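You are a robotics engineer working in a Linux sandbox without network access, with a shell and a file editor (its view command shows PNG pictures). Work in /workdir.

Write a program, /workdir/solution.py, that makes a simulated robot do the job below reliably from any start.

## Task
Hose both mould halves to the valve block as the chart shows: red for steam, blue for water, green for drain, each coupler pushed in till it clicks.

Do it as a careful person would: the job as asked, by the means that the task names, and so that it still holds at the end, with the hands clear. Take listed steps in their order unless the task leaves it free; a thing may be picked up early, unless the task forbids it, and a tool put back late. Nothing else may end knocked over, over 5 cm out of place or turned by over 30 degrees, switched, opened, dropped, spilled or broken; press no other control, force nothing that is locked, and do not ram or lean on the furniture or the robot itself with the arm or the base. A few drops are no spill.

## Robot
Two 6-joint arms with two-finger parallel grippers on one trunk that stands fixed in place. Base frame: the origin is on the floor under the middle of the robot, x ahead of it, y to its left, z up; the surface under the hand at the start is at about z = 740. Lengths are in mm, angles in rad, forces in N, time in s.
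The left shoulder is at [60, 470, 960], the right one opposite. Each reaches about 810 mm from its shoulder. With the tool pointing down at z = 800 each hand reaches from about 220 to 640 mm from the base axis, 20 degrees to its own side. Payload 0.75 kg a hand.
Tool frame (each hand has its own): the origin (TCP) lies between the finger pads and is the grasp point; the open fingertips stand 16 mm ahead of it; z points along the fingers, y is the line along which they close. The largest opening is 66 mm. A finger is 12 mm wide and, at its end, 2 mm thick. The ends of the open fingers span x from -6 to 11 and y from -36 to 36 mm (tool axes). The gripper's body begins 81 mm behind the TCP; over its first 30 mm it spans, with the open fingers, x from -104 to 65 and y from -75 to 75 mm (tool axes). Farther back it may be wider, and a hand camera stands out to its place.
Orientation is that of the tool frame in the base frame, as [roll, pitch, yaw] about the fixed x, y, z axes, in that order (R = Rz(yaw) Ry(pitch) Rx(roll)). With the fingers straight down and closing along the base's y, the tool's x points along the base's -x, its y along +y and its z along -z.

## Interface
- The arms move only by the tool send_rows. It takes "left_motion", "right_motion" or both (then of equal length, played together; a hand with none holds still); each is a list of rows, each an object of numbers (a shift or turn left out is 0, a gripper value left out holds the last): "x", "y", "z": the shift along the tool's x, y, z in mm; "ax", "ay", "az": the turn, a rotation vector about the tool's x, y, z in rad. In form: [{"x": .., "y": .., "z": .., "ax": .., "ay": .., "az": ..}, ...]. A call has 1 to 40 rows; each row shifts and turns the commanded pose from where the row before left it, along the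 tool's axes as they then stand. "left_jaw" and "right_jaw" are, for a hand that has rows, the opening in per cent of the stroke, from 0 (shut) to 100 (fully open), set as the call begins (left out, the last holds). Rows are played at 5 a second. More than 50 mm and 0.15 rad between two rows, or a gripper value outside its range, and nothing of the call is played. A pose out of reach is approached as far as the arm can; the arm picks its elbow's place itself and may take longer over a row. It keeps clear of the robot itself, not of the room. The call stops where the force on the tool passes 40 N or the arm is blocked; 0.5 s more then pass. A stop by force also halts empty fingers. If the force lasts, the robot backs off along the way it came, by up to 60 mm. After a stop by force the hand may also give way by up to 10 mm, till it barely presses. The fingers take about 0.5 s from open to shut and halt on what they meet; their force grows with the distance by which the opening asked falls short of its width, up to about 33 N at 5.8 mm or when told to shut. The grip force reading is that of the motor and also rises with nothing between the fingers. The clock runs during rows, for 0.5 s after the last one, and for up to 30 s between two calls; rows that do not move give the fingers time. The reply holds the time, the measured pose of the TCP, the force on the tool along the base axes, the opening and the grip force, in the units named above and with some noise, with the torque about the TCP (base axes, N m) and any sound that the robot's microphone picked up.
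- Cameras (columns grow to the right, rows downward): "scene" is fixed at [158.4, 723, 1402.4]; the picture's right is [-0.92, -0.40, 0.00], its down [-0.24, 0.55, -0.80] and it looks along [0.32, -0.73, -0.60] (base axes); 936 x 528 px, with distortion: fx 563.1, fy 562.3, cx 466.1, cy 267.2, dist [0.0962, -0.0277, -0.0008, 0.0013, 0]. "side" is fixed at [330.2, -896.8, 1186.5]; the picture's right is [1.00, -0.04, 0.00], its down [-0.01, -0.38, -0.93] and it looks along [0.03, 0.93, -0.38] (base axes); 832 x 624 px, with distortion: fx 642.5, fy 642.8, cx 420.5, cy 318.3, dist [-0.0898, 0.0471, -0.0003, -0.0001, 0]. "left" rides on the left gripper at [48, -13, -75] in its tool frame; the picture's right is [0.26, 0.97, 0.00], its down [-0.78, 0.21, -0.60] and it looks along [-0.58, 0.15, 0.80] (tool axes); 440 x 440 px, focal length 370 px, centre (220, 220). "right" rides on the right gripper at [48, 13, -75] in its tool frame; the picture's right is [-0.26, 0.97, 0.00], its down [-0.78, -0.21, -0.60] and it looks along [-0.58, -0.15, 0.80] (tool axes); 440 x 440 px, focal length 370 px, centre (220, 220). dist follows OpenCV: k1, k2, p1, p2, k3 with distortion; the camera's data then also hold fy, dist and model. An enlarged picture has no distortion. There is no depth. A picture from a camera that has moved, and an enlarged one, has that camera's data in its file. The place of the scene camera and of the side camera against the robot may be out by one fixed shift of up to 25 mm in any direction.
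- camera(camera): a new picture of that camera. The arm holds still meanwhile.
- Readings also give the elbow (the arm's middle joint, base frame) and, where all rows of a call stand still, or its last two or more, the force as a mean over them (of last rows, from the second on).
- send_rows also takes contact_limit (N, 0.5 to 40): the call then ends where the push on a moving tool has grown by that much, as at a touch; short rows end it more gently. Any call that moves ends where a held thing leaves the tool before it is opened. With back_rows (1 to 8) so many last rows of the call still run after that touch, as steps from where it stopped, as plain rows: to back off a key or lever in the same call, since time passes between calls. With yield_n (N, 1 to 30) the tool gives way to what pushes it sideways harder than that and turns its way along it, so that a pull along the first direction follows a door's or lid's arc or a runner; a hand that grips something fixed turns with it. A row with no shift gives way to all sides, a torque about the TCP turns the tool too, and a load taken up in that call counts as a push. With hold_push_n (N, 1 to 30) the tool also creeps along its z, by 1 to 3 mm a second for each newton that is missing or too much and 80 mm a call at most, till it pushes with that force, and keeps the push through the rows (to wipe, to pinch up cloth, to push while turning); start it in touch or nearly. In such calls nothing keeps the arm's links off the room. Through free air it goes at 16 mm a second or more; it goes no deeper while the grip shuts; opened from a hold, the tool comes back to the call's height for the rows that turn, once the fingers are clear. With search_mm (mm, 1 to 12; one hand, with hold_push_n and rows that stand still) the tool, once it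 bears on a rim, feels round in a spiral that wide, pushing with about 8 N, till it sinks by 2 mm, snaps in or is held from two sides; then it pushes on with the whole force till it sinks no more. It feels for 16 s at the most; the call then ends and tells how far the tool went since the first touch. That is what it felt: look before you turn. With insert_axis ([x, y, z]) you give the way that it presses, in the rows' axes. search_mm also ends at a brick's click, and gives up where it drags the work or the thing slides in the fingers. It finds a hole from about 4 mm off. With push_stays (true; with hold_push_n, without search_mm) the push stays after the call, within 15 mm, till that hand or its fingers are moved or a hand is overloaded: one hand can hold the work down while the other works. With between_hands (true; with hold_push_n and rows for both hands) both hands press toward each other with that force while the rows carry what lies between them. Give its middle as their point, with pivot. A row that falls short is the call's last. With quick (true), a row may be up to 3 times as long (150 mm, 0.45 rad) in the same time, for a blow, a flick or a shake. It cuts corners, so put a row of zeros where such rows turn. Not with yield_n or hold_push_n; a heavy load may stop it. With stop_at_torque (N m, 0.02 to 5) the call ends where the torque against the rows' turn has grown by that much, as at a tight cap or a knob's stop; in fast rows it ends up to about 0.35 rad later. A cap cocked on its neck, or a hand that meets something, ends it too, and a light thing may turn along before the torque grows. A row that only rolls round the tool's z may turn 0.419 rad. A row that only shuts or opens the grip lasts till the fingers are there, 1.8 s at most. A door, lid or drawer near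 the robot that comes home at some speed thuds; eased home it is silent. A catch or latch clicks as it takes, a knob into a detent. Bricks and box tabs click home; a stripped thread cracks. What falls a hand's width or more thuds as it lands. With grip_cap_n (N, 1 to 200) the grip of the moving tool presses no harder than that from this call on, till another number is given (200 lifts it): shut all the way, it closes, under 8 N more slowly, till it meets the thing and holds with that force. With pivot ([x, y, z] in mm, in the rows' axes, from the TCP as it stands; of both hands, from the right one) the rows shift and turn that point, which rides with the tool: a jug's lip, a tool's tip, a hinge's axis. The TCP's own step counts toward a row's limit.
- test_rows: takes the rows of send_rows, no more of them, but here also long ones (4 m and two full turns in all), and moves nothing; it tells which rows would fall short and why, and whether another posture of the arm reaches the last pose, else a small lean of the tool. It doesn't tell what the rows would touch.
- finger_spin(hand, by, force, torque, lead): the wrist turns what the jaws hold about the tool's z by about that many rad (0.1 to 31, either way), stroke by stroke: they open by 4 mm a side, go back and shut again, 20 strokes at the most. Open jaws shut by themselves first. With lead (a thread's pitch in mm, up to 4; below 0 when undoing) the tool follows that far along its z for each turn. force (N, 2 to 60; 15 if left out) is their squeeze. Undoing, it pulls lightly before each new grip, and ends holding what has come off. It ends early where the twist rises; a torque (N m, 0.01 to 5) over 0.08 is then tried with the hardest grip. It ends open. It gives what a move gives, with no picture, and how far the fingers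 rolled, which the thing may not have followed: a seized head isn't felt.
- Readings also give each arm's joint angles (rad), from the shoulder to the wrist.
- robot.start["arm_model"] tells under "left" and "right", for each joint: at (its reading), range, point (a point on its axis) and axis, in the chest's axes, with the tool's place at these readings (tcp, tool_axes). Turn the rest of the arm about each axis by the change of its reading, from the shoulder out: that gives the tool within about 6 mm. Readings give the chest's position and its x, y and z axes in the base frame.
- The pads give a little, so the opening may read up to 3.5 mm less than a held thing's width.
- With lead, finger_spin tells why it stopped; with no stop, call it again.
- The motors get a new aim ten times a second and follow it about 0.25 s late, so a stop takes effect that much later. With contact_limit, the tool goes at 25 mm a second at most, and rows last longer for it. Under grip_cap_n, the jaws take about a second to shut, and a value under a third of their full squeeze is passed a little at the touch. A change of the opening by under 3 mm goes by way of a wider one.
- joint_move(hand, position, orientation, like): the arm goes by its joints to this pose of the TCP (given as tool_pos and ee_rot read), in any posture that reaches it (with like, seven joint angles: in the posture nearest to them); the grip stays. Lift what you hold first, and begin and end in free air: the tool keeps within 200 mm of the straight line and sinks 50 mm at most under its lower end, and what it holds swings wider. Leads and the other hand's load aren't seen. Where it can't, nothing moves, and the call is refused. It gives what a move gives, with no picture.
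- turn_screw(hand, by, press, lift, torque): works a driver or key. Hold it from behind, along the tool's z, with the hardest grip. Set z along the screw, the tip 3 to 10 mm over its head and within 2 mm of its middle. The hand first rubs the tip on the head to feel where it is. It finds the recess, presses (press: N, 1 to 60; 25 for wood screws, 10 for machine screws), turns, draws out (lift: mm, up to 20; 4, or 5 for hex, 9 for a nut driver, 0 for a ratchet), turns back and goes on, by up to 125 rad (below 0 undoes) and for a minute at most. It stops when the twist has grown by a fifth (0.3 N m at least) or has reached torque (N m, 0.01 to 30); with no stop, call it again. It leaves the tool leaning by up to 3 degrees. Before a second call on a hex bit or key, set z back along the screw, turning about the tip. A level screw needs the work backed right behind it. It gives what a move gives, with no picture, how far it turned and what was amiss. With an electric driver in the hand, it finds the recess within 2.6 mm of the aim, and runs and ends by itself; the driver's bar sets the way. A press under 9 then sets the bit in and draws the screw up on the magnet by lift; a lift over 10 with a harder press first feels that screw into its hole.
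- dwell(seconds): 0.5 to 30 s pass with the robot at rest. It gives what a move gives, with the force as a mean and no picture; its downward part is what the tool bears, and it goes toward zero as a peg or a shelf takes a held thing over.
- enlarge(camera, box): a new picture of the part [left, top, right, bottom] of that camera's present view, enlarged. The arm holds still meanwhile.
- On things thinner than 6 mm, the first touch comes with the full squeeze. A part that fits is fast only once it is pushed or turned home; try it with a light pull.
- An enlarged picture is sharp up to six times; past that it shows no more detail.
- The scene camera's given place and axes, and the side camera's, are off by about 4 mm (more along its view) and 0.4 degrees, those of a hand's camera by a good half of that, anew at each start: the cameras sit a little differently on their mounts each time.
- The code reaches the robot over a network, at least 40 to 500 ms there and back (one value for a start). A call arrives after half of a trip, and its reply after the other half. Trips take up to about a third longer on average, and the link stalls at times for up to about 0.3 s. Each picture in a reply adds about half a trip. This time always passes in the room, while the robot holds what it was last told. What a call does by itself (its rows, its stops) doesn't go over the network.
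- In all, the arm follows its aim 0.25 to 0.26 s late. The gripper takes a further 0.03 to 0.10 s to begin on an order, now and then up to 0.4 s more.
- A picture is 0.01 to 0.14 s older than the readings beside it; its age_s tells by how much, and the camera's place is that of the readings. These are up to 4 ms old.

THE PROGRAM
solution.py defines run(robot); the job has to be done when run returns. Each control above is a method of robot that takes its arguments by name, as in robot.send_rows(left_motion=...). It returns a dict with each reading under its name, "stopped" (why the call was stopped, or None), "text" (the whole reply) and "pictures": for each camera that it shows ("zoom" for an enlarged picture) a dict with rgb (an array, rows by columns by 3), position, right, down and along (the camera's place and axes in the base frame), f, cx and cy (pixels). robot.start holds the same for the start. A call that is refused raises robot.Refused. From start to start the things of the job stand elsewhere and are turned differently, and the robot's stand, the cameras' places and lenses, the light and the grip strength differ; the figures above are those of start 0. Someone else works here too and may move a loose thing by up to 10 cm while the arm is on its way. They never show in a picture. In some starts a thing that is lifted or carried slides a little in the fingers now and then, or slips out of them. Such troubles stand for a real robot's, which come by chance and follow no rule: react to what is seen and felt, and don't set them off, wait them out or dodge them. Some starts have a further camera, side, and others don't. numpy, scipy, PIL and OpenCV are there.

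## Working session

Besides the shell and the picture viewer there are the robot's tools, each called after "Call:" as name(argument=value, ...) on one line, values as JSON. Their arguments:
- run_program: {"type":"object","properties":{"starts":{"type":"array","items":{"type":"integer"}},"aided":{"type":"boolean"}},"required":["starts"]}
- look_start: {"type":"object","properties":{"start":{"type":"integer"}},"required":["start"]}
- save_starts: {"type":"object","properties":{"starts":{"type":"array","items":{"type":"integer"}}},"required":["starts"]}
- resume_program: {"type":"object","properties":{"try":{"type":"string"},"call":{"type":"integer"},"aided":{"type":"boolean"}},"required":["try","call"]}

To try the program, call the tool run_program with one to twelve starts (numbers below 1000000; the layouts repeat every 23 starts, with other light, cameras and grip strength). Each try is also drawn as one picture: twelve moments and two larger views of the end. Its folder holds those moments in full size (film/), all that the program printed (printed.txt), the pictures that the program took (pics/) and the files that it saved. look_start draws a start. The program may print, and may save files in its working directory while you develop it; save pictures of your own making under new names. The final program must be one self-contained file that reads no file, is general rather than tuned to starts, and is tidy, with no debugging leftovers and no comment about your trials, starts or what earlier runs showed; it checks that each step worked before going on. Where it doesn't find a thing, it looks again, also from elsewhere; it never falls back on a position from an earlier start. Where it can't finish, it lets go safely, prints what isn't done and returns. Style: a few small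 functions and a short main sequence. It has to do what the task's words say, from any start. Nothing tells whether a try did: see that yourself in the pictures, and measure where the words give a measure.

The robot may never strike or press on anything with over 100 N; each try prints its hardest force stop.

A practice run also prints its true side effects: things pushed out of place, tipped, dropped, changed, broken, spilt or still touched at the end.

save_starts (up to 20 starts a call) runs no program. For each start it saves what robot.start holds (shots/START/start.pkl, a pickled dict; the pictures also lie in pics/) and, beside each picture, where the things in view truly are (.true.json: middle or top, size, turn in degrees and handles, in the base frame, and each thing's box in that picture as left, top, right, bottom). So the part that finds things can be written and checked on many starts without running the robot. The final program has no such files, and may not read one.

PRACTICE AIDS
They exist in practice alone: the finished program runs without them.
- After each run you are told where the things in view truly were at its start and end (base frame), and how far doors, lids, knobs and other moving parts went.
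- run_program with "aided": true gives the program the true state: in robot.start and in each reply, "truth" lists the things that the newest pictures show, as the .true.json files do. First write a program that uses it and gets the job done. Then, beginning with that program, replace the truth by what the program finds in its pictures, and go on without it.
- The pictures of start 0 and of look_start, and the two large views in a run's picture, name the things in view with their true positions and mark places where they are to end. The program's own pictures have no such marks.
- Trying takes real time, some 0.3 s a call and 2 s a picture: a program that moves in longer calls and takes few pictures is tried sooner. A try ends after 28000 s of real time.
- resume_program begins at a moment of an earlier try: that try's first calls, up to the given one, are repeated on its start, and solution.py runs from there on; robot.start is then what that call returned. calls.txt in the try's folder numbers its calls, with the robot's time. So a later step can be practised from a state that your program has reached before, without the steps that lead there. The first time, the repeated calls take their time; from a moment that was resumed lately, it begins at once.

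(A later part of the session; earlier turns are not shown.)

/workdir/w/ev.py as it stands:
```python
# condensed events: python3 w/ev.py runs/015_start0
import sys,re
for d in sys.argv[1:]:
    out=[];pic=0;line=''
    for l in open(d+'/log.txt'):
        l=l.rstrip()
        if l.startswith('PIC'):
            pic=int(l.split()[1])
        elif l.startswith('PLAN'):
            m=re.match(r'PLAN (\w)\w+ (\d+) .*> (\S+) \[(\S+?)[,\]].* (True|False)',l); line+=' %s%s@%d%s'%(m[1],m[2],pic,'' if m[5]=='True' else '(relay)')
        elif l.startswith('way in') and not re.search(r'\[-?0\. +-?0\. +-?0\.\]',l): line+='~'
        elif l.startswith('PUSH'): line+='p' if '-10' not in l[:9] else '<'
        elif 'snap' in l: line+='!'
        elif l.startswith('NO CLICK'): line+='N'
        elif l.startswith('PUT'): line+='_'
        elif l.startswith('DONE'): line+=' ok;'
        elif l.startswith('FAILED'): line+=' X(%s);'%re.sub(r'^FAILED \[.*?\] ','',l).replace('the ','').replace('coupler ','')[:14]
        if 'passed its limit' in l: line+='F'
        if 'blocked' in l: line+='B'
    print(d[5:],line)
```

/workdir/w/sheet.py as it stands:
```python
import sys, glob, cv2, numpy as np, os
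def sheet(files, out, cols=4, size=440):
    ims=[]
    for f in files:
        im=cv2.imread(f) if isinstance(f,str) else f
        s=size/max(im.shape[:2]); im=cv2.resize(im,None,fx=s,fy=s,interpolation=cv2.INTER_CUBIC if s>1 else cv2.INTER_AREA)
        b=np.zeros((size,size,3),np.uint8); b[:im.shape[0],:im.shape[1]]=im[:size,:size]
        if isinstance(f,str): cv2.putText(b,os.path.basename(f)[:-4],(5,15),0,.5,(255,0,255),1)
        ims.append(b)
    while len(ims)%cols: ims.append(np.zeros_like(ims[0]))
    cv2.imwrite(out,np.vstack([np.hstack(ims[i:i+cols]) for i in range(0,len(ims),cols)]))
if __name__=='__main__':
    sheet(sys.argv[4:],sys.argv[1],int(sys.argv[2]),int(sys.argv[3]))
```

```bash
cd /workdir && cat src/x_exp.py; tail -50 runs/016_start3/solution.py; cat runs/016_start3/log.txt | cut -c1-230 | head -90
```

```text
def run(robot):
    arm = Arm(robot, 'left')
    park([arm])
    arm.move(pose([340, 300, 900], hand_axes(direction(0))), jaw=26, after=2)
    def ok(T):
        q = arm.joints_for(T); aim = arm.aim
        rows = arm.rows_to(arm.joints_for(shifted(T, 40 * UP + [100, 0, 0])), 48.)
        rows += arm.rows_to(q, 48.); arm.aim = aim
        r = robot.test_rows(left_motion=rows[:40])
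        log(T[:3, 3], len(rows), r['text'])
        return 'every row is in reach' in r['text']
    for z, ys, yaws, leans, lo in ((757, (0, 120, 350, 470), (0, .8, -.8, 1.57, -1.57, 2.4), (0, .25, .5), 170), (830, (200, 470), (0, 1.57), (0, .4), 100), (960, (200, 470), (0, 1.57), (0, .4), 100)):
      for y in ys:
        for yaw in yaws:
            out = []
            for lean in leans:
                low, high = lo, 298
                for _ in range(5):
                    x = (low + high) / 2
                    axes = turn([0, lean, 0]) @ hand_axes(direction(yaw))
                    if ok(pose([x, y, z], axes)): high = x
                    else: low = x
                out.append(round(high))
            print(z, y, yaw, out)
            seat(row, arm, job.port)
            row.plugged.add(job.port)
            hose.open.remove(job.port)
            hose.spot, hose.failures = row.place(-100, PORT_ALONG[list(hose.ports)].mean()), 0
            log('DONE', job.port)  #D
        else:
            put_down(row, arm, hose, 500)
            hose.failures += 1
    except Trouble as trouble:
        log('TROUBLE', trouble)  #D
        hose.spot = (hose.spot + arm.hand[:3, 3]) / 2 * [1, 1, 0] + AXIS_Z * UP
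        if arm.held:
            put_down(row, arm, hose, 40)
        raise
    finally:
        let_go(arm)


def run(robot):
    row = Row([Arm(robot, 'left'), Arm(robot, 'right')])
    hoses = find_hoses(row, survey(row))
    for _ in range(24):
        waiting = [hose for hose in hoses if hose.open and hose.failures < 8]
        if not waiting:
            break
        hose = min(waiting, key=lambda hose: hose.failures // 4)
        try:
            connect_end(row, hoses, hose)
        except Trouble as trouble:
            hose.failures += 1
            log('FAILED', hose.open, trouble)  #D
            print(hose.open, str(trouble)[:32], end='; ')  #D
    for arm in row.arms:
        with suppress(Trouble):
            park([arm])
    for port in sorted(set(range(12)) - row.plugged):
        print('Not done: %s at %s.' % (COLOUR_NAMES[PORT_COLOUR[port]], GROUP_NAMES[port // 3]))

def run(robot):
    row = Row([Arm(robot, 'left'), Arm(robot, 'right')])
    hoses = find_hoses(row, survey(row))
    for hose in (hoses[0], hoses[2], hoses[4], hoses[5]):
        try:
            found = look_for(row, hoses, hose)
            lay_out(row, hose, [p for p, _ in found])
            look_for(row, hoses, hose)
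        except Trouble as t:
            log('FAILED', t); print(t)
            for a in row.arms: let_go(a)
    park(row.arms)
survey [0, 1, 2, 3, 4, 5, 6, 7, 8, 9, 10, 11] [528.5  -16.     0.01  -0.07  -0.15   0.    -0.14  -0.13  -0.  ] [ 0.03  0.2  -0.33 -1.19 -1.69  2.78  0.75 -1.21  4.37] [-0.52  0.06 -0.45  2.6  -2.72  2.77 -1.21 -1.4   0.45]
hose (0, 3) [455.11 168.66 749.5 ]
hose (1, 4) [426.3   43.33 749.5 ]
hose (7, 10) [ 460.96 -251.85  749.5 ]
hose (8, 11) [455.74 -80.6  749.5 ]
hose (2, 5) [494.32 420.93 749.5 ]
hose (6, 9) [ 443.03 -377.58  749.5 ]
r t 19.00 at [ 297.9 -438.5  998.1] lag [  3  -6   0 -14  10   4] F [4.4 2.3 0.7] w 66.00
   off [-2.1  1.5 -1.9] [ 1.2  0.4 -0.2]
l t 20.80 at [381.1 178.6 947.1] lag [  3  10 -13  -4   9  -2] F [-5.4  4.6 -0.5] w 66.00
   off [-1.6 -0.2 -0.7] [ 0.3 -0.1 -0.7]
PIC 1 over
l t 23.20 at [ 353.4  116.4 1001.1] lag [-6  1  3  1 -5  5] F [-8.6  6.7 -2.7] w 66.00
   off [ 1.6 -0.   1.7] [-0.1  0.7  0.6]
PIC 2 hose
PIC 3 hose
HOSE GRIP 0.04 [274.18 124.64 756.5 ] [ 0.  0. -1.] 189.00
l t 29.40 at [274.9 124.9 788.2] lag [ 5 13  5  7 -1 -9] F [ 0.9 -0.3  3.2] w 26.00
   off [0.8 0.2 1.7] [-0.4 -1.2 -1.1]
l t 30.30 at [275.8 123.9 756.7] lag [-3 11 -7  5 -1 -4] F [-4.1  5.6  2.2] w 26.00
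   off [ 1.6 -0.7  0.2] [-0.4  0.4  0.9]
l t 31.20 at [275.9 124.6 756.1] lag [12 -7 12  5  1  4] F [ 6.1 -5.5 -1.6] w 25.90
   off [ 1.7 -0.1 -0.4] [ 0.2 -0.5 -0.3]
l t 32.40 at [271.9 123.1 756.2] lag [ 1 -5  9  8  2 -1] F [ 2.9 -5.5  0.3] w 7.20
l t 34.50 at [270.2 126.7 891.9] lag [ -5 -15  -8   7   3  -8] F [ 0.6 -2.6 -5.8] w 7.00
   off [-4.   2.  -4.1] [0.8 1.1 0.1]
PIC 4 scene
l t 36.40 at [ 274.8  126.8 1033.7] lag [ -4  -8 -23   0  13   2] F [ 1.  -0.7 -3.8] w 7.00
   off [ 0.6  2.2 -1.8] [ 0.1 -0.4  0.3]
PIC 5 scene
l t 38.90 at [ 406.   195.9 1031.4] lag [ -2   9 -16   0   5  -7] F [-7.   5.  -3.1] w 6.80
   off [-1.3 -1.4  2.9] [-0.7  0.5 -0.2]
PIC 6 scene
l t 40.80 at [372.7 194.  939.6] lag [ 5 -8  6 -7 -1 12] F [ 6.4 -4.8  1.3] w 7.00
   off [ 0.  -3.1  1. ] [-0.  -0.5 -0.9]
PIC 7 scene
l t 42.20 at [308.5 195.6 896.5] lag [  5 -13  10   2  -2   5] F [ 6.7 -5.2 -2.2] w 7.00
   off [-0.  -1.2 -0.8] [-0.1  0.2  0.5]
PIC 8 scene
l t 43.90 at [267.8 197.4 836. ] lag [ 9  9  9 -4  0  8] F [ 2.  -1.3  2.4] w 7.00
   off [2.4 0.8 1.7] [-0.1 -0.5 -0.3]
PIC 9 scene
l t 45.40 at [250.9 195.1 762.1] lag [ 7 14 14 13 -9  0] F [ 2.2 -0.4  2.9] w 7.10
   off [ 0.7 -1.3  2.6] [ 0.  -0.1  0.2]
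PIC 10 scene
l t 48.30 at [249.6 194.6 889.4] lag [ 7 -5 -4  6  0 -5] F [ 1.1 -0.7 -3.9] w 30.10
   off [-1.3 -0.5 -0.6] [-0.1  0.4 -0.3]
l t 50.70 at [372.  208.9 947.5] lag [ 0 10  0 -5 -6 14] F [-6.4  4.3 -1.3] w 66.00
   off [ 2.3  2.7 -0.2] [0.3 0.1 0.1]
PIC 11 over
l t 53.00 at [297.5 436.1 997.1] lag [  3  -6   7 -17   0  14] F [ 6.5 -1.5  1.2] w 66.00
   off [-2.5 -3.9 -2.9] [-1.4  0.4 -0.3]
r t 55.00 at [ 387.8 -250.3  949.3] lag [  0  10 -12  -9   2   7] F [-5.7 -4.7 -0.7] w 66.00
   off [0.7 4.2 1.4] [-0.6 -1.2  0.7]
PIC 12 over
r t 56.70 at [ 345.9 -273.8 1000.5] lag [ 0  2 -2 -6  1 -3] F [-6.7 -3.4 -1.9] w 66.00
   off [ 1.  -1.4  0.6] [ 0.3  1.1 -0.6]
PIC 13 hose
PIC 14 hose
HOSE GRIP 0.04 [ 289.89 -322.95  756.5 ] [ 0.  0. -1.] 189.00
r t 64.30 at [ 289.7 -320.5  789.2] lag [  3  14   9 -16  -6   4] F [1.6 0.5 1.5] w 26.00
   off [-0.2  2.5  2.7] [ 0.3 -0.7  1.1]
r t 65.50 at [ 288.3 -322.6  757. ] lag [-10  17   6 -12  -7  14] F [-2.1 -0.9 13.9] w 25.60
   off [-1.6  0.4  0.5] [ 0.1  0.2 -0.6]
r t 66.30 at [ 288.7 -322.3  756.8] lag [-14  18  -7 -28 -16   3] F [-12.4  -2.5  17.6] w 25.00
   off [-1.2  0.6  0.3] [-0.1  0.3  0.2]
r t 67.10 at [ 289.8 -321.8  756.8] lag [-11  17  -6 -33 -11  10] F [-1.3 -1.5 -0.4] w 14.90 stopped in row 1 (right hand): the force on the tool passed its limit at 40 N (the readings are from after the stop); the commanded pose 
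FAILED the fingers closed on 15 mm, which is no hose
l t 68.70 at [ 299.1  436.8 1051.3] lag [  3 -11  -7 -17   3  20] F [-0.1 -0.5 -3.7] w 30.00
   off [ 1.3 -0.2 -0.8] [0.  0.1 0.3]
r t 70.70 at [ 294.5 -328.4  885.2] lag [  0 -14  -9  -1   7   7] F [-0.3 -0.4 -4.2] w 29.90
   off [ 4.6 -6.5 -4.8] [-1.2 -0.4 -0.4]
r t 74.70 at [ 297.1 -436.7 1000. ] lag [ -2  -3 -18  -4   9  18] F [-0.2  0.4 -4.3] w 65.90
   off [-2.9  3.3  0. ] [ 0.9 -0.1  0.5]
l t 76.20 at [424.1 404.9 947.4] lag [  4  -1   1 -20  -8   6] F [-6.6  1.2 -0.8] w 66.00
   off [ 1.6 -2.6 -0.4] [ 0.6 -0.1 -0.8]
PIC 15 over
l t 78.20 at [374.5 442.1 999.3] lag [ -4  -1  -1 -16  -1   6] F [-6.8  0.5 -1.8] w 66.00
   off [-0.5  1.7 -0.1] [0.3 0.2 0.1]
PIC 16 hose
PIC 17 hose
HOSE GRIP 0.04 [324.08 497.69 756.5 ] [ 0.  0. -1.] 189.00
l t 85.00 at [324.  491.2 787.2] lag [-15   4  10 -36  -9  26] F [1.3 0.2 2.5] w 26.00
   off [-0.1 -6.5  0.7] [-1.  -0.2  0.6]
l t 86.20 at [323.4 495.9 756.3] lag [-19   3  11 -56 -13  37] F [-1.1 -1.2  5.7] w 25.90
   off [-0.7 -1.8 -0.2] [-0.2  0.3 -0.6]
l t 86.90 at [323.4 495.9 756.2] lag [-24   1  11 -59 -18  48] F [-1.3 -2.5  6.8] w 25.90
   off [-0.7 -1.8 -0.3] [-0.2  0.3 -0.6]
l t 88.60 at [322.1 497.3 756. ] lag [-19   3   5 -57 -11  43] F [-0.9 -1.7 10.2] w 6.70
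l t 90.60 at [324.9 506.5 895.6] lag [ -6 -15  -5 -29   2  17] F [ 1.  -1.7 -4. ] w 6.60
```

```bash
cd /workdir && python3 w/sheet.py w/s.jpg 4 468 runs/016_start3/k00[1-9]*.jpg runs/016_start3/k01[0-2]*.jpg; python3 w/ev.py runs/015_start?
```

```text
015_start0  l0@1ppp! ok; l3@6ppp! ok; l1@11ppp! ok; l4@16pp! ok; r10@21ppp! ok; r7@26~ppp! ok; r11@31pppp! ok; r8@36ppp! ok; l5@41pp! ok; l2@47~ X(something is i); l2@50~ X(something is i); l2@53~ X(something is i); l2@56~ X(something is i); r6@59pp! ok; r9@65ppp! ok; l2@70~ X(something is i); l2@73~pppp! ok;
015_start1  l0@1ppp! ok; l3@6pppp! ok; l4@12ppp! ok; l1@17pppp! ok; r10@22ppp! ok; r7@27pNppp!F ok; r11@34 X(is not where i); r11@37~_ X(hose is caught); r11@42 r11@43~pNpNpNpFNpFN_ X(does not click); r8@52~ X(fingers closed); l5@56~ X(fingers closed); l5@59pNpNpp! ok; l2@67~ X(something is i); l2@70~ X(something is i); l2@73~ppp! ok; r6@78ppppFp!F ok; r9@83pppp! ok; r8@88~pp! ok; r11@93ppp! ok;
015_start2  l0@1ppp! ok; l3@6ppp! ok; l1@11pp! ok; l4@16ppp! ok; r10@21pppp! ok; r7@26ppp! ok; r11@31ppp! ok; r8@36pp! ok; l5@41 X(is not where i); l5@43 X(is not where i); l5@45~ppp! ok; l2@54pppp! ok; r6@59~pp! ok; r9@64ppp! ok;
015_start3  l0@1ppp! ok; l3@6ppp! ok; l1@11pppp! ok; l4@16~ppp! ok; r10@21ppp! ok; r7@26ppp! ok; r11@32~FF X(move was stopp);F r11@35~_ X(hose is caught); r11@41~ppp! ok; r8@46ppp! ok; l5@51pp! ok; l2@57ppp! ok; r6@62pp! ok; r9@67~ppp! ok;
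015_start4  l0@1pNppp! ok; l3@7pppp! ok; l1@12pppp! ok; l4@17pppp! ok; r10@22ppp! ok; r7@27ppp! ok; r11@33~_ X(hose is caught); r11@39 r11@40pppp! ok; r8@45pNppp! ok; l5@51ppp! ok; l2@59pppp! ok; r9@64pp! ok; r6@69(relay)~ X(something is i); r6@73(relay)~ X(something is i); r6@77(relay)~ X(something is i); r6@81(relay)~ X(something is i); r6@84(relay) r6@85(relay)~ X(fingers closed); r6@88(relay)~ X(something is i); r6@91(relay)F X(move was stopp);F l6@92~ X(was pushed asi);
015_start5  l0@1ppp! ok; l3@6ppp! ok; l1@11pppp! ok; l4@16ppp! ok; r10@21ppp! ok; r7@26ppp! ok; r11@33~pppp! ok; r8@38ppp! ok; l5@43~ppp! ok; l2@50pppp! ok; r6@56~_ X(hose is caught); r9@62~ppp! ok; r6@68 X(is not where i); r6@72 X(is not where i); r6@76 X(is not where i); r6@80 X(is not where i); r6@84 X(is not where i); r6@88 X(is not where i); r6@92 X(is not where i); r6@96 X(is not where i);
015_start6  l0@1pppp! ok; l3@6 X(is not where i); l3@8 X(is not where i); l3@10 l3@11FF X(move was stopp);F l3@14 X(is not where i); l1@16pppp! ok; l4@21ppp! ok; r10@26pp! ok; r7@31pp! ok; r11@37~pNpppNFF_F X(move was stopp);F r8@45pp! ok; r11@50pppp! ok; l5@56pp! ok; l2@61ppp! ok; r6@66ppp! ok; r9@71 X(is not where i); r9@73 X(is not where i); r9@75 X(is not where i); r9@77 X(is not where i); l3@81 X(is not where i); l3@85 l3@86 X(is not where i); l3@90 X(is not where i); l3@94 X(is not where i); r9@96 X(is not where i);
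015_start7  l0@1pppp! ok; l3@6ppp! ok; l4@11ppp! ok; l1@18 l1@19~FF X(move was stopp);F l1@24 X(is not where i); l1@28 X(is not where i); l1@32 X(is not where i); r10@34ppp! ok; l7@39pp! ok; l11@46(relay) l11@47(relay) l11@48(relay)~_BB_ X(move was stopp);B r11@52ppp! ok; l8@57pp! ok; l5@62_ X(hose is caught); l2@68 X(is not where i); l2@72 X(is not where i); l2@76 X(is not where i); r9@78ppp! ok; l6@85 r6@86(relay) r6@87(relay) X(is not where i); l6@89 X(is not where i); l6@91 r6@92(relay) l6@93 r6@94(relay) X(is not where i); l6@95 r6@96(relay) l6@97 r6@98(relay) X(is not where i); l1@99 X(is not where i); l1@101 X(is not where i); l1@103 X(is not where i);
015_start8  l0@1ppp! ok; l3@6pppp! ok; l1@11ppp! ok; l4@16pp! ok; r10@21ppp! ok; l7@26pp! ok; r11@31 r11@32(relay) r11@33ppFpppBpBpB<NppFppppp<NpNpN_ X(port is out of); r11@42~F X(fingers closed); r11@45~ppp! ok; r8@50 X(is not where i); r8@52 X(is not where i); r8@54 r8@55~pppp! ok; l5@60ppp! ok; l2@66 X(something is i); l2@69ppppp< ok; r9@74ppp! ok; r6@79(relay)~ X(something is i); r6@83(relay)~ X(something is i); r6@87(relay)~ X(something is i); r6@91(relay) r6@92(relay) X(is not where i); r6@96(relay) X(is not where i); r6@99(relay) X(is not where i); r6@103(relay)~ X(something is i); r6@106(relay)~ X(was pushed asi);
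```

View /workdir/w/s.jpg

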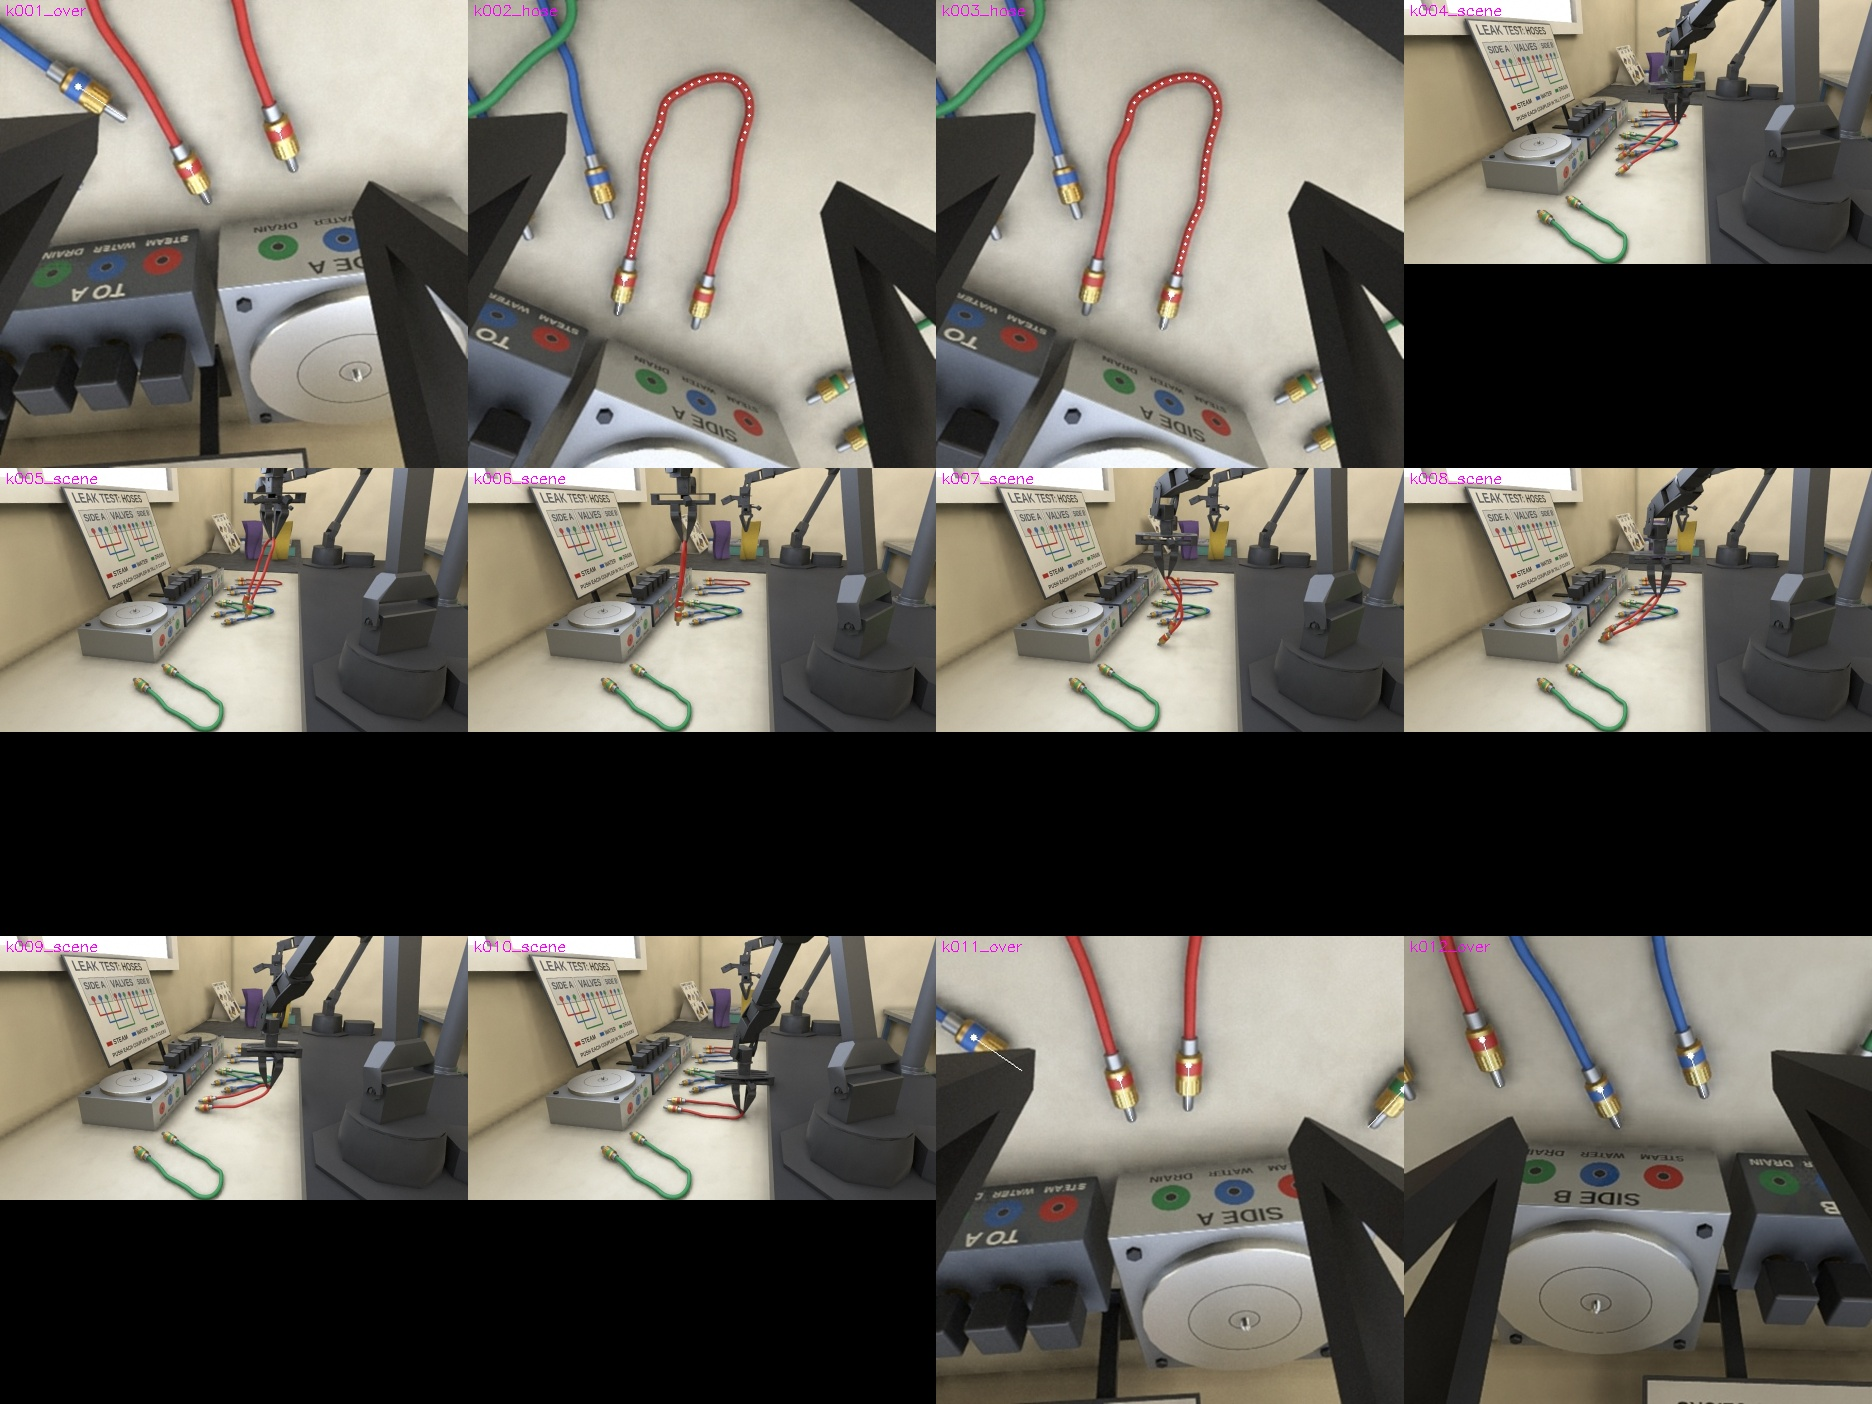

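```bash
cd /workdir && grep -h -o -E "(stopped in.*|out of reach.*|heard.*|row [0-9]+.*)" runs/01[5-6]*/log.txt | sed -E 's/[0-9]+(\.[0-9]+)?/N/g' | sort | uniq -c | sort -rn | cut -c1-420 | head -30; grep -n -B3 -A6 "out of reach" runs/016_start*/log.txt | cut -c1-330 | head -50
```

```text
    107 heard: snap
     19 stopped in row N (right hand): the force on the tool passed its limit at N N (the readings are from after the stop); the commanded pose is now the measured one
     13 out of reach, approached as far as the arm can: row N (row N: the arm would meet the robot's body; short by N mm and N rad)
      6 stopped in row N (left hand): the force on the tool passed its limit at N N (the readings are from after the stop); the commanded pose is now the measured one
      4 out of reach, approached as far as the arm can: row N (row N: joint N at its end (N is at the shoulder); short by N mm and N rad)
      3 stopped in row N (right hand): the arm was blocked (hand on something outside); the commanded pose is now the measured one
      3 stopped in row N (left hand): the arm was blocked; the commanded pose is now the measured one
      2 out of reach with this grip
      2 heard: snap stopped in row N (right hand): the force on the tool passed its limit at N N (the readings are from after the stop); the commanded pose is now the measured one
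      2 heard: pop
      1 out of reach, approached as far as the arm can: row N (row N: the arm can't take that pose from this posture; short by N mm and N rad)
runs/016_start3/log.txt-154-r t 145.70 at [ 268.3 -136.5  833.9] lag [ 0  3  3 14 -5 -2] F [0.7 0.7 3. ] w 7.00
runs/016_start3/log.txt-155-   off [ 1.1 -1.1 -0.4] [-0.   0.2 -0.3]
runs/016_start3/log.txt-156-PIC 36 scene
runs/016_start3/log.txt:157:r t 147.20 at [ 255.8 -136.4  764.4] lag [  6  12   9  13 -22  -5] F [ 2.5 -0.8  3.2] w 7.00 right hand out of reach, approached as far as the arm can: row 4 (row 4: the arm would meet the robot's body; short by 5.0 mm and 0.0 rad)
runs/016_start3/log.txt-158-   off [ 3.7 -0.9  4.9] [-0.3 -0.2 -0.1]
runs/016_start3/log.txt-159-PIC 37 scene
runs/016_start3/log.txt-160-r t 149.50 at [ 252.4 -132.8  887. ] lag [ -4 -17  -2  19 -11 -22] F [-0.3 -0.9 -3.7] w 30.00
runs/016_start3/log.txt-161-   off [-3.3  3.4 -3. ] [-0.2  0.4  0.1]
runs/016_start3/log.txt-162-r t 153.00 at [ 371.1 -146.6  949.2] lag [-10   4   0   9 -13  -9] F [-6.4 -4.8 -0.6] w 66.00
runs/016_start3/log.txt-163-   off [-0.1  0.2  1.3] [0.5 0.4 0.4]
--
runs/016_start5/log.txt-15-PIC 2 hose
runs/016_start5/log.txt-16-PIC 3 hose
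runs/016_start5/log.txt-17-HOSE GRIP 0.04 [214.82 127.66 756.5 ] [ 0.  0. -1.] 189.00
runs/016_start5/log.txt:18:l t 37.10 at [224.  125.5 825.4] lag [  28   87   51  -18 -136  -67] F [-0.6 -0.1  2.3] w 25.80 left hand out of reach, approached as far as the arm can: row 12 (row 12: the arm would meet the robot's body; short by 11.0 mm and 0.105 rad)
runs/016_start5/log.txt-19-   off [ 9.2 -2.2 38.9] [-0.2  0.4  5. ]
runs/016_start5/log.txt:20:l t 38.30 at [219.5 129.5 806.6] lag [  44  176   71  -26 -216  -95] F [ 0.1 -1.1  2.7] w 25.80 left hand out of reach, approached as far as the arm can: row 2 (row 2: the arm would meet the robot's body; short by 9.0 mm and 0.017 rad)
runs/016_start5/log.txt-21-   off [ 4.7  1.8 50.1] [0.3 0.5 3.7]
runs/016_start5/log.txt:22:l t 39.30 at [219.2 129.6 806.4] lag [  60  176   72  -34 -215  -96] F [1.  0.5 2.4] w 25.80 left hand out of reach, approached as far as the arm can: row 1 (row 1: the arm would meet the robot's body; short by 5.0 mm and 0.017 rad)
runs/016_start5/log.txt-23-   off [ 4.4  1.9 49.9] [0.3 0.5 3.7]
runs/016_start5/log.txt-24-l t 40.70 at [218.9 130.  805.9] lag [  60  175   71  -36 -214  -85] F [ 0.5 -0.5  1.8] w 0.00
runs/016_start5/log.txt-25-FAILED the fingers closed on 0 mm, which is no hose
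runs/016_start5/log.txt-26-l t 43.10 at [222.3 129.9 934.2] lag [  55   67  157  -22 -226  -84] F [ 0.9 -0.9 -4. ] w 30.00
runs/016_start5/log.txt-27-   off [ 3.   0.1 44.2] [2.9 0.6 2.5]
runs/016_start5/log.txt-28-r t 45.00 at [ 296.2 -440.9 1053.3] lag [ 14  -1 -19 -21   3  28] F [ 0.1  0.8 -3.4] w 30.00
--
runs/016_start5/log.txt-37-PIC 5 hose
runs/016_start5/log.txt-38-PIC 6 hose
runs/016_start5/log.txt-39-HOSE GRIP 0.04 [ 192.   -160.12  756.5 ] [ 0.  0. -1.] 189.00
runs/016_start5/log.txt:40:r t 62.70 at [ 213.3 -148.5  844.8] lag [  74   78  169  -74 -297 -290] F [ 3.   5.2 -1.6] w 25.80 right hand out of reach, approached as far as the arm can: row 13 (row 13: the arm would meet the robot's body; short by 12.0 mm and 0.122 rad)
runs/016_start5/log.txt-41-   off [21.3 11.6 58.3] [ -2.3   3.4 -22.1]
runs/016_start5/log.txt:42:r t 64.10 at [ 205.  -149.5  829.7] lag [  97  190  179 -108 -379 -304] F [0.9 1.  3.3] w 25.80 right hand out of reach, approached as far as the arm can: row 3 (row 3: the arm would meet the robot's body; short by 13.0 mm and 0.035 rad)
runs/016_start5/log.txt-43-   off [13.  10.6 73.2] [ -2.    3.1 -19.2]
runs/016_start5/log.txt-44-r t 65.10 at [ 204.9 -149.6  829.6] lag [  97  190  179 -108 -379 -304] F [0.8 0.9 2.4] w 25.80
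runs/016_start5/log.txt-45-   off [12.9 10.5 73.1] [ -2.    3.1 -19.2]
runs/016_start5/log.txt-46-r t 66.50 at [ 202.4 -148.8  828.9] lag [  89  188  179 -107 -379 -302] F [-0.2  1.5  3.1] w 0.00
runs/016_start5/log.txt-47-FAILED the fingers closed on 0 mm, which is no hose
runs/016_start5/log.txt-48-l t 68.60 at [ 239.1  445.3 1142.2] lag [  53   79  160  -44 -243 -107] F [-3.4  0.5 -5. ] w 30.00
--
runs/016_start5/log.txt-59-PIC 8 hose
runs/016_start5/log.txt-60-PIC 9 hose
runs/016_start5/log.txt-61-HOSE GRIP 0.04 [254.43 465.74 756.5 ] [ 0.  0. -1.] 196.00
runs/016_start5/log.txt:62:l t 85.10 at [204.3 446.3 871.1] lag [ -35  529   37  -95 -578  -69] F [ 4.9 -1.8 -0.3] w 25.80 left hand out of reach, approached as far as the arm can: row 11 (row 11: the arm would meet the robot's body; short by 5.0 mm and 0.035 rad)
runs/016_start5/log.txt-63-   off [-50.1 -19.4  84.6] [-2.4  3.8 -0.3]
runs/016_start5/log.txt-64-l t 86.50 at [214.2 458.5 844.7] lag [ -24  581  -22 -120 -566  -46] F [ 0.3 -1.9  3.6] w 25.80
runs/016_start5/log.txt-65-   off [-40.3  -7.3  88.2] [-2.8  1.3  2.7]
runs/016_start5/log.txt-66-l t 87.60 at [233.6 460.5 844.1] lag [  -4  534  -40 -117 -515  -30] F [-3.8  0.9 -0.1] w 25.80
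runs/016_start5/log.txt-67-   off [-20.9  -5.3  87.6] [-2.3 -0.9  3.7]
runs/016_start5/log.txt-68-l t 89.00 at [235.4 460.9 844.3] lag [  -2  535  -39 -117 -507  -31] F [-2.7 -1.4  0.5] w 0.00
runs/016_start5/log.txt-69-FAILED the fingers closed on 0 mm, which is no hose
```

```bash
cd /workdir && grep -n -A32 "^PIC 72" runs/015_start8/log.txt | cut -c1-200 | tail -5;  grep -n -A62 "^PIC 73" runs/015_start8/log.txt | cut -c1-200 | tail -45; cat runs/018_start3/printed.txt | head -60
```

```text
988-PUSH 15.00 -0.00
989-l t 531.60 at [542.2 343.7 799.5] lag [-24 -15 -10 -21 -24  -2] F [-17.8   1.    0.7] w 16.50
990-   tip [10.56  1.37  1.38] angle [0.   0.11]
991-PUSH 26.00 -0.00
992-l t 532.50 at [542.7 343.7 799.4] lag [-40 -16 -30 -29 -35  -3] F [-23.2   0.1   1.1] w 16.50
986-   off [-0.5  0.2  0.3] [0.2 0.3 0.1]
987-   tip [4.43 0.29 0.13] angle [ 0.09 -0.29]
988-PUSH 15.00 -0.00
989-l t 531.60 at [542.2 343.7 799.5] lag [-24 -15 -10 -21 -24  -2] F [-17.8   1.    0.7] w 16.50
990-   tip [10.56  1.37  1.38] angle [0.   0.11]
991-PUSH 26.00 -0.00
992-l t 532.50 at [542.7 343.7 799.4] lag [-40 -16 -30 -29 -35  -3] F [-23.2   0.1   1.1] w 16.50
993-   tip [11.07  1.23  1.29] angle [-0.25  0.11]
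994-PUSH 32.00 -0.00
995-l t 533.50 at [543.3 343.5 799.5] lag [-48 -17 -40 -34 -38  -1] F [-26.1  -0.8   1.4] w 16.50
996-   tip [11.74  0.87  1.54] angle [-0.48  0.34]
997-PUSH 38.00 -0.00
998-l t 534.40 at [546.2 344.1 800.1] lag [-55 -23 -38 -38 -48   1] F [-32.9  -0.5  -0.7] w 16.50
999-   tip [14.7   1.4   2.26] angle [-0.63  0.51]
1000-PUSH 44.00 -0.00
1001-l t 535.30 at [553.4 344.  802.4] lag [-60 -26 -38 -42 -46   5] F [-33.2   0.1  -2.5] w 16.50
1002-   tip [22.18  0.95  5.16] angle [-0.88  1.42]
1003-l t 536.50 at [553.2 343.6 801.1] lag [ 1 -5  5 -7 -6 -1] F [-3.4  0.9  1.2] w 16.20
1004-PUSH -10.00 0.00
1005-l t 537.40 at [551.  343.6 801.3] lag [ 12 -28  18  -7  -4   5] F [ 9.4 -1.4 -5.2] w 16.20
1006-l t 538.40 at [550.5 343.5 801. ] lag [ 1  0  0 -7 -1 -1] F [-3.   1.   1.7] w 16.20
1007-   tip [18.9   0.84  2.93] angle [-0.18  0.21]
1008-DONE 2
1009-l t 540.90 at [543.9 345.1 891.8] lag [  3 -35   2  -6  -1  -3] F [-0.4  0.4 -3.9] w 30.20
1010-   off [1.9 1.2 1.8] [ 0.  -0.2  0.1]
1011-l t 543.00 at [ 299.8  445.7 1003.2] lag [ 18 -14   9  -6   7  18] F [ 4.6 -1.9  2.3] w 66.00
1012-   off [-0.2  5.7  3.2] [-0.1 -1.3  0.1]
1013-r t 545.30 at [ 411.1 -243.9  938.7] lag [ -3  14  -4  -1 -14   6] F [-7.6 -5.2 -0.8] w 66.00
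1014-   off [-3.9  3.6 -8.9] [-1.2  0.4 -0.2]
1015-PIC 74 over
1016-PLAN right 9 <R [ 479.3 -292.6  749.5] [0.98, -0.19, 0.0] q0.77> 0.35 [0, 0.15, -0.15, 0.30, -0.30] True 2.56
1017-r t 547.90 at [ 451.7 -290.1  822.8] lag [ -5  25  -3 -14  -6  13] F [0.8 1.3 3.3] w 2.80
1018-   off [-5.1 -2.  -0.5] [ 0.4  0.4 -0.1]
1019-close <R [ 479.3 -292.6  749.5] [0.98, -0.19, 0.0] q0.77> <R [ 479.5 -292.   749.9] [0.98, -0.2, 0.01] q0.70>
1020-PIC 75 close
1021-way in 0.00 4.00 [0. 0. 0.] 0.00 0.00 0.00
1022-r t 549.20 at [ 462.3 -288.2  805.4] lag [ -6  23 -21 -10  -4  12] F [-5.7 -3.2  3. ] w 2.80
1023-   off [-0.3  0.5 -0.9] [-0.1 -0.   0.3]
1024-r t 550.10 at [ 470.3 -288.2  787.4] lag [-11  20 -16  -1  -6   5] F [-5.2 -3.8  3.1] w 2.80
1025-   off [ 0.7  1.8 -0.2] [-0.2 -0.2  0.3]
1026-r t 551.20 at [ 473.7 -289.1  778.8] lag [-13  18  -9 -10 -12  11] F [-3.5 -2.   2.7] w 2.80
1027-   off [0.7 1.5 0.6] [ 0.1  0.1 -0.1]
1028-r t 552.70 at [ 475.2 -289.4  779.3] lag [-11  18  -8  -2  -8  -1] F [-2.2 -2.4  2.7] w 25.80
1029-above <R [ 479.5 -292.   749.9] [0.98, -0.2, 0.01] q0.70> <R [ 478.8 -291.5  750.9] [0.98, -0.19, 0.0] q0.80>
1030-PIC 76 above
757 0 0 [218, 186, 182]
757 0 0.8 [222, 206, 194]
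757 0 -0.8 [222, 206, 194]
757 0 1.57 [214, 202, 194]
757 0 -1.57 [214, 202, 194]
757 0 2.4 [222, 206, 194]
757 120 0 [230, 186, 182]
757 120 0.8 [234, 206, 194]
757 120 -0.8 [222, 206, 194]
757 120 1.57 [214, 202, 194]
757 120 -1.57 [214, 202, 190]
757 120 2.4 [222, 206, 190]
757 350 0 [230, 186, 182]
757 350 0.8 [238, 206, 194]
757 350 -0.8 [238, 206, 194]
757 350 1.57 [250, 202, 194]
757 350 -1.57 [250, 202, 194]
757 350 2.4 [250, 210, 190]
757 470 0 [234, 206, 182]
757 470 0.8 [238, 210, 194]
757 470 -0.8 [238, 206, 194]
757 470 1.57 [250, 222, 198]
757 470 -1.57 [250, 218, 198]
757 470 2.4 [254, 222, 190]
830 200 0 [187, 193]
830 200 1.57 [199, 199]
830 470 0 [205, 193]
830 470 1.57 [230, 193]
960 200 0 [106, 106]
960 200 1.57 [106, 106]
960 470 0 [131, 131]
960 470 1.57 [137, 131]
```

```bash
cd /workdir && grep -n -B6 -A4 "heard: pop" runs/01[3-6]*/log.txt | cut -c1-250; grep -n "at its end" runs/01[5-6]*/log.txt | cut -c1-330
```

```text
runs/015_start4/log.txt-1027-   off [-3.5 12.7 12.3] [ 1.5 -1.2  1. ]
runs/015_start4/log.txt-1028-r t 497.20 at [527.3 -63.1 773.8] lag [-51  49  18 -16  -8   4] F [-17.7  -7.1  22. ] w 26.40
runs/015_start4/log.txt-1029-   off [-6.9 14.2 14.9] [ 0.7 -0.3  1.5]
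runs/015_start4/log.txt-1030-r t 498.00 at [527.9 -62.2 773.3] lag [-72  66  43 -22 -25  10] F [-18.9  -3.8  33.3] w 26.40
runs/015_start4/log.txt-1031-   off [-6.4 15.  14.4] [ 0.8 -0.8  0.9]
runs/015_start4/log.txt-1032-TROUBLE something is in the way of the fingers
runs/015_start4/log.txt:1033:r t 499.80 at [525.3 -87.7 849.6] lag [ -3 -27   2  -6  -3  -4] F [-0.1  0.5 -3.4] w 30.50 heard: pop
runs/015_start4/log.txt-1034-   off [ 10.8 -25.2 -40.4] [-3.   2.2 -1.9]
runs/015_start4/log.txt-1035-FAILED [6] something is in the way of the fingers
runs/015_start4/log.txt-1036-r t 502.00 at [443.3 -94.7 940.4] lag [  7 -22  14  -5  -7  -2] F [10.4  9.7  0.1] w 66.00
runs/015_start4/log.txt-1037-   off [ 2.5 -5.3  1.1] [-0.2  0.1 -0.5]
--
runs/015_start8/log.txt-1252-   off [-11.6  16.4   5.5] [ 0.5 -0.4  1.7]
runs/015_start8/log.txt-1253-r t 706.80 at [523.3 -52.6 774.5] lag [-81  40  -5 -26 -15  -1] F [-21.3  -5.8  18.3] w 25.80
runs/015_start8/log.txt-1254-   off [-13.4  20.3  14.7] [1.1 0.2 1.8]
runs/015_start8/log.txt-1255-r t 707.80 at [525.9 -51.3 767.3] lag [-86  48  11 -11   7   2] F [-7.   8.8 17. ] w 24.50
runs/015_start8/log.txt-1256-   off [-10.7  21.7   7.6] [ 0.8 -1.7  2.6]
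runs/015_start8/log.txt-1257-TROUBLE something is in the way of the fingers
runs/015_start8/log.txt:1258:r t 710.20 at [521.7 -84.1 862.1] lag [ -4 -14 -18   6  -2  -5] F [-0.5 -0.3 -5.1] w 29.50 heard: pop
runs/015_start8/log.txt-1259-   off [ 10.5 -25.5 -27.9] [-3.2  2.  -1.9]
runs/015_start8/log.txt-1260-FAILED [6] something is in the way of the fingers
runs/015_start8/log.txt-1261-r t 712.50 at [444.4 -80.8 942.6] lag [ -3 -13  -9   7  -5 -12] F [ 1.1  2.  -3.6] w 65.50
runs/015_start8/log.txt-1262-   off [1.4 0.3 3. ] [ 0.2 -0.3 -0.4]
runs/015_start8/log.txt:635:r t 344.80 at [449.2 -50.  907.9] lag [ -52 -589  881 -134 -427 -296] F [ 4.6  5.  -3.1] w 66.00 right hand out of reach, approached as far as the arm can: row 1 (row 1: joint 3 at its end (1 is at the shoulder); short by 10.0 mm and 0.035 rad)
runs/015_start8/log.txt:644:r t 348.30 at [478.4   9.8 784.8] lag [ -73 -491  857 -168 -505 -137] F [-10.1 -14.4   1.5] w 1.20 right hand out of reach, approached as far as the arm can: row 1 (row 1: joint 2 at its end (1 is at the shoulder); short by 14.0 mm and 0.017 rad)
runs/015_start8/log.txt:646:r t 349.20 at [482.1   9.6 777.6] lag [ -79 -438  797 -170 -482 -145] F [2.8 5.9 1.8] w 1.20 right hand out of reach, approached as far as the arm can: row 1 (row 1: joint 2 at its end (1 is at the shoulder); short by 11.0 mm and 0.0 rad)
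runs/016_start5/log.txt:72:r t 93.70 at [ 135.5 -430.1 1157.9] lag [-167  144   94 -134 -287 -608] F [ 1.2 -2.4 -5.4] w 30.00 right hand out of reach, approached as far as the arm can: row 6 (row 6: joint 5 at its end (1 is at the shoulder); short by 24.0 mm and 0.087 rad)
```

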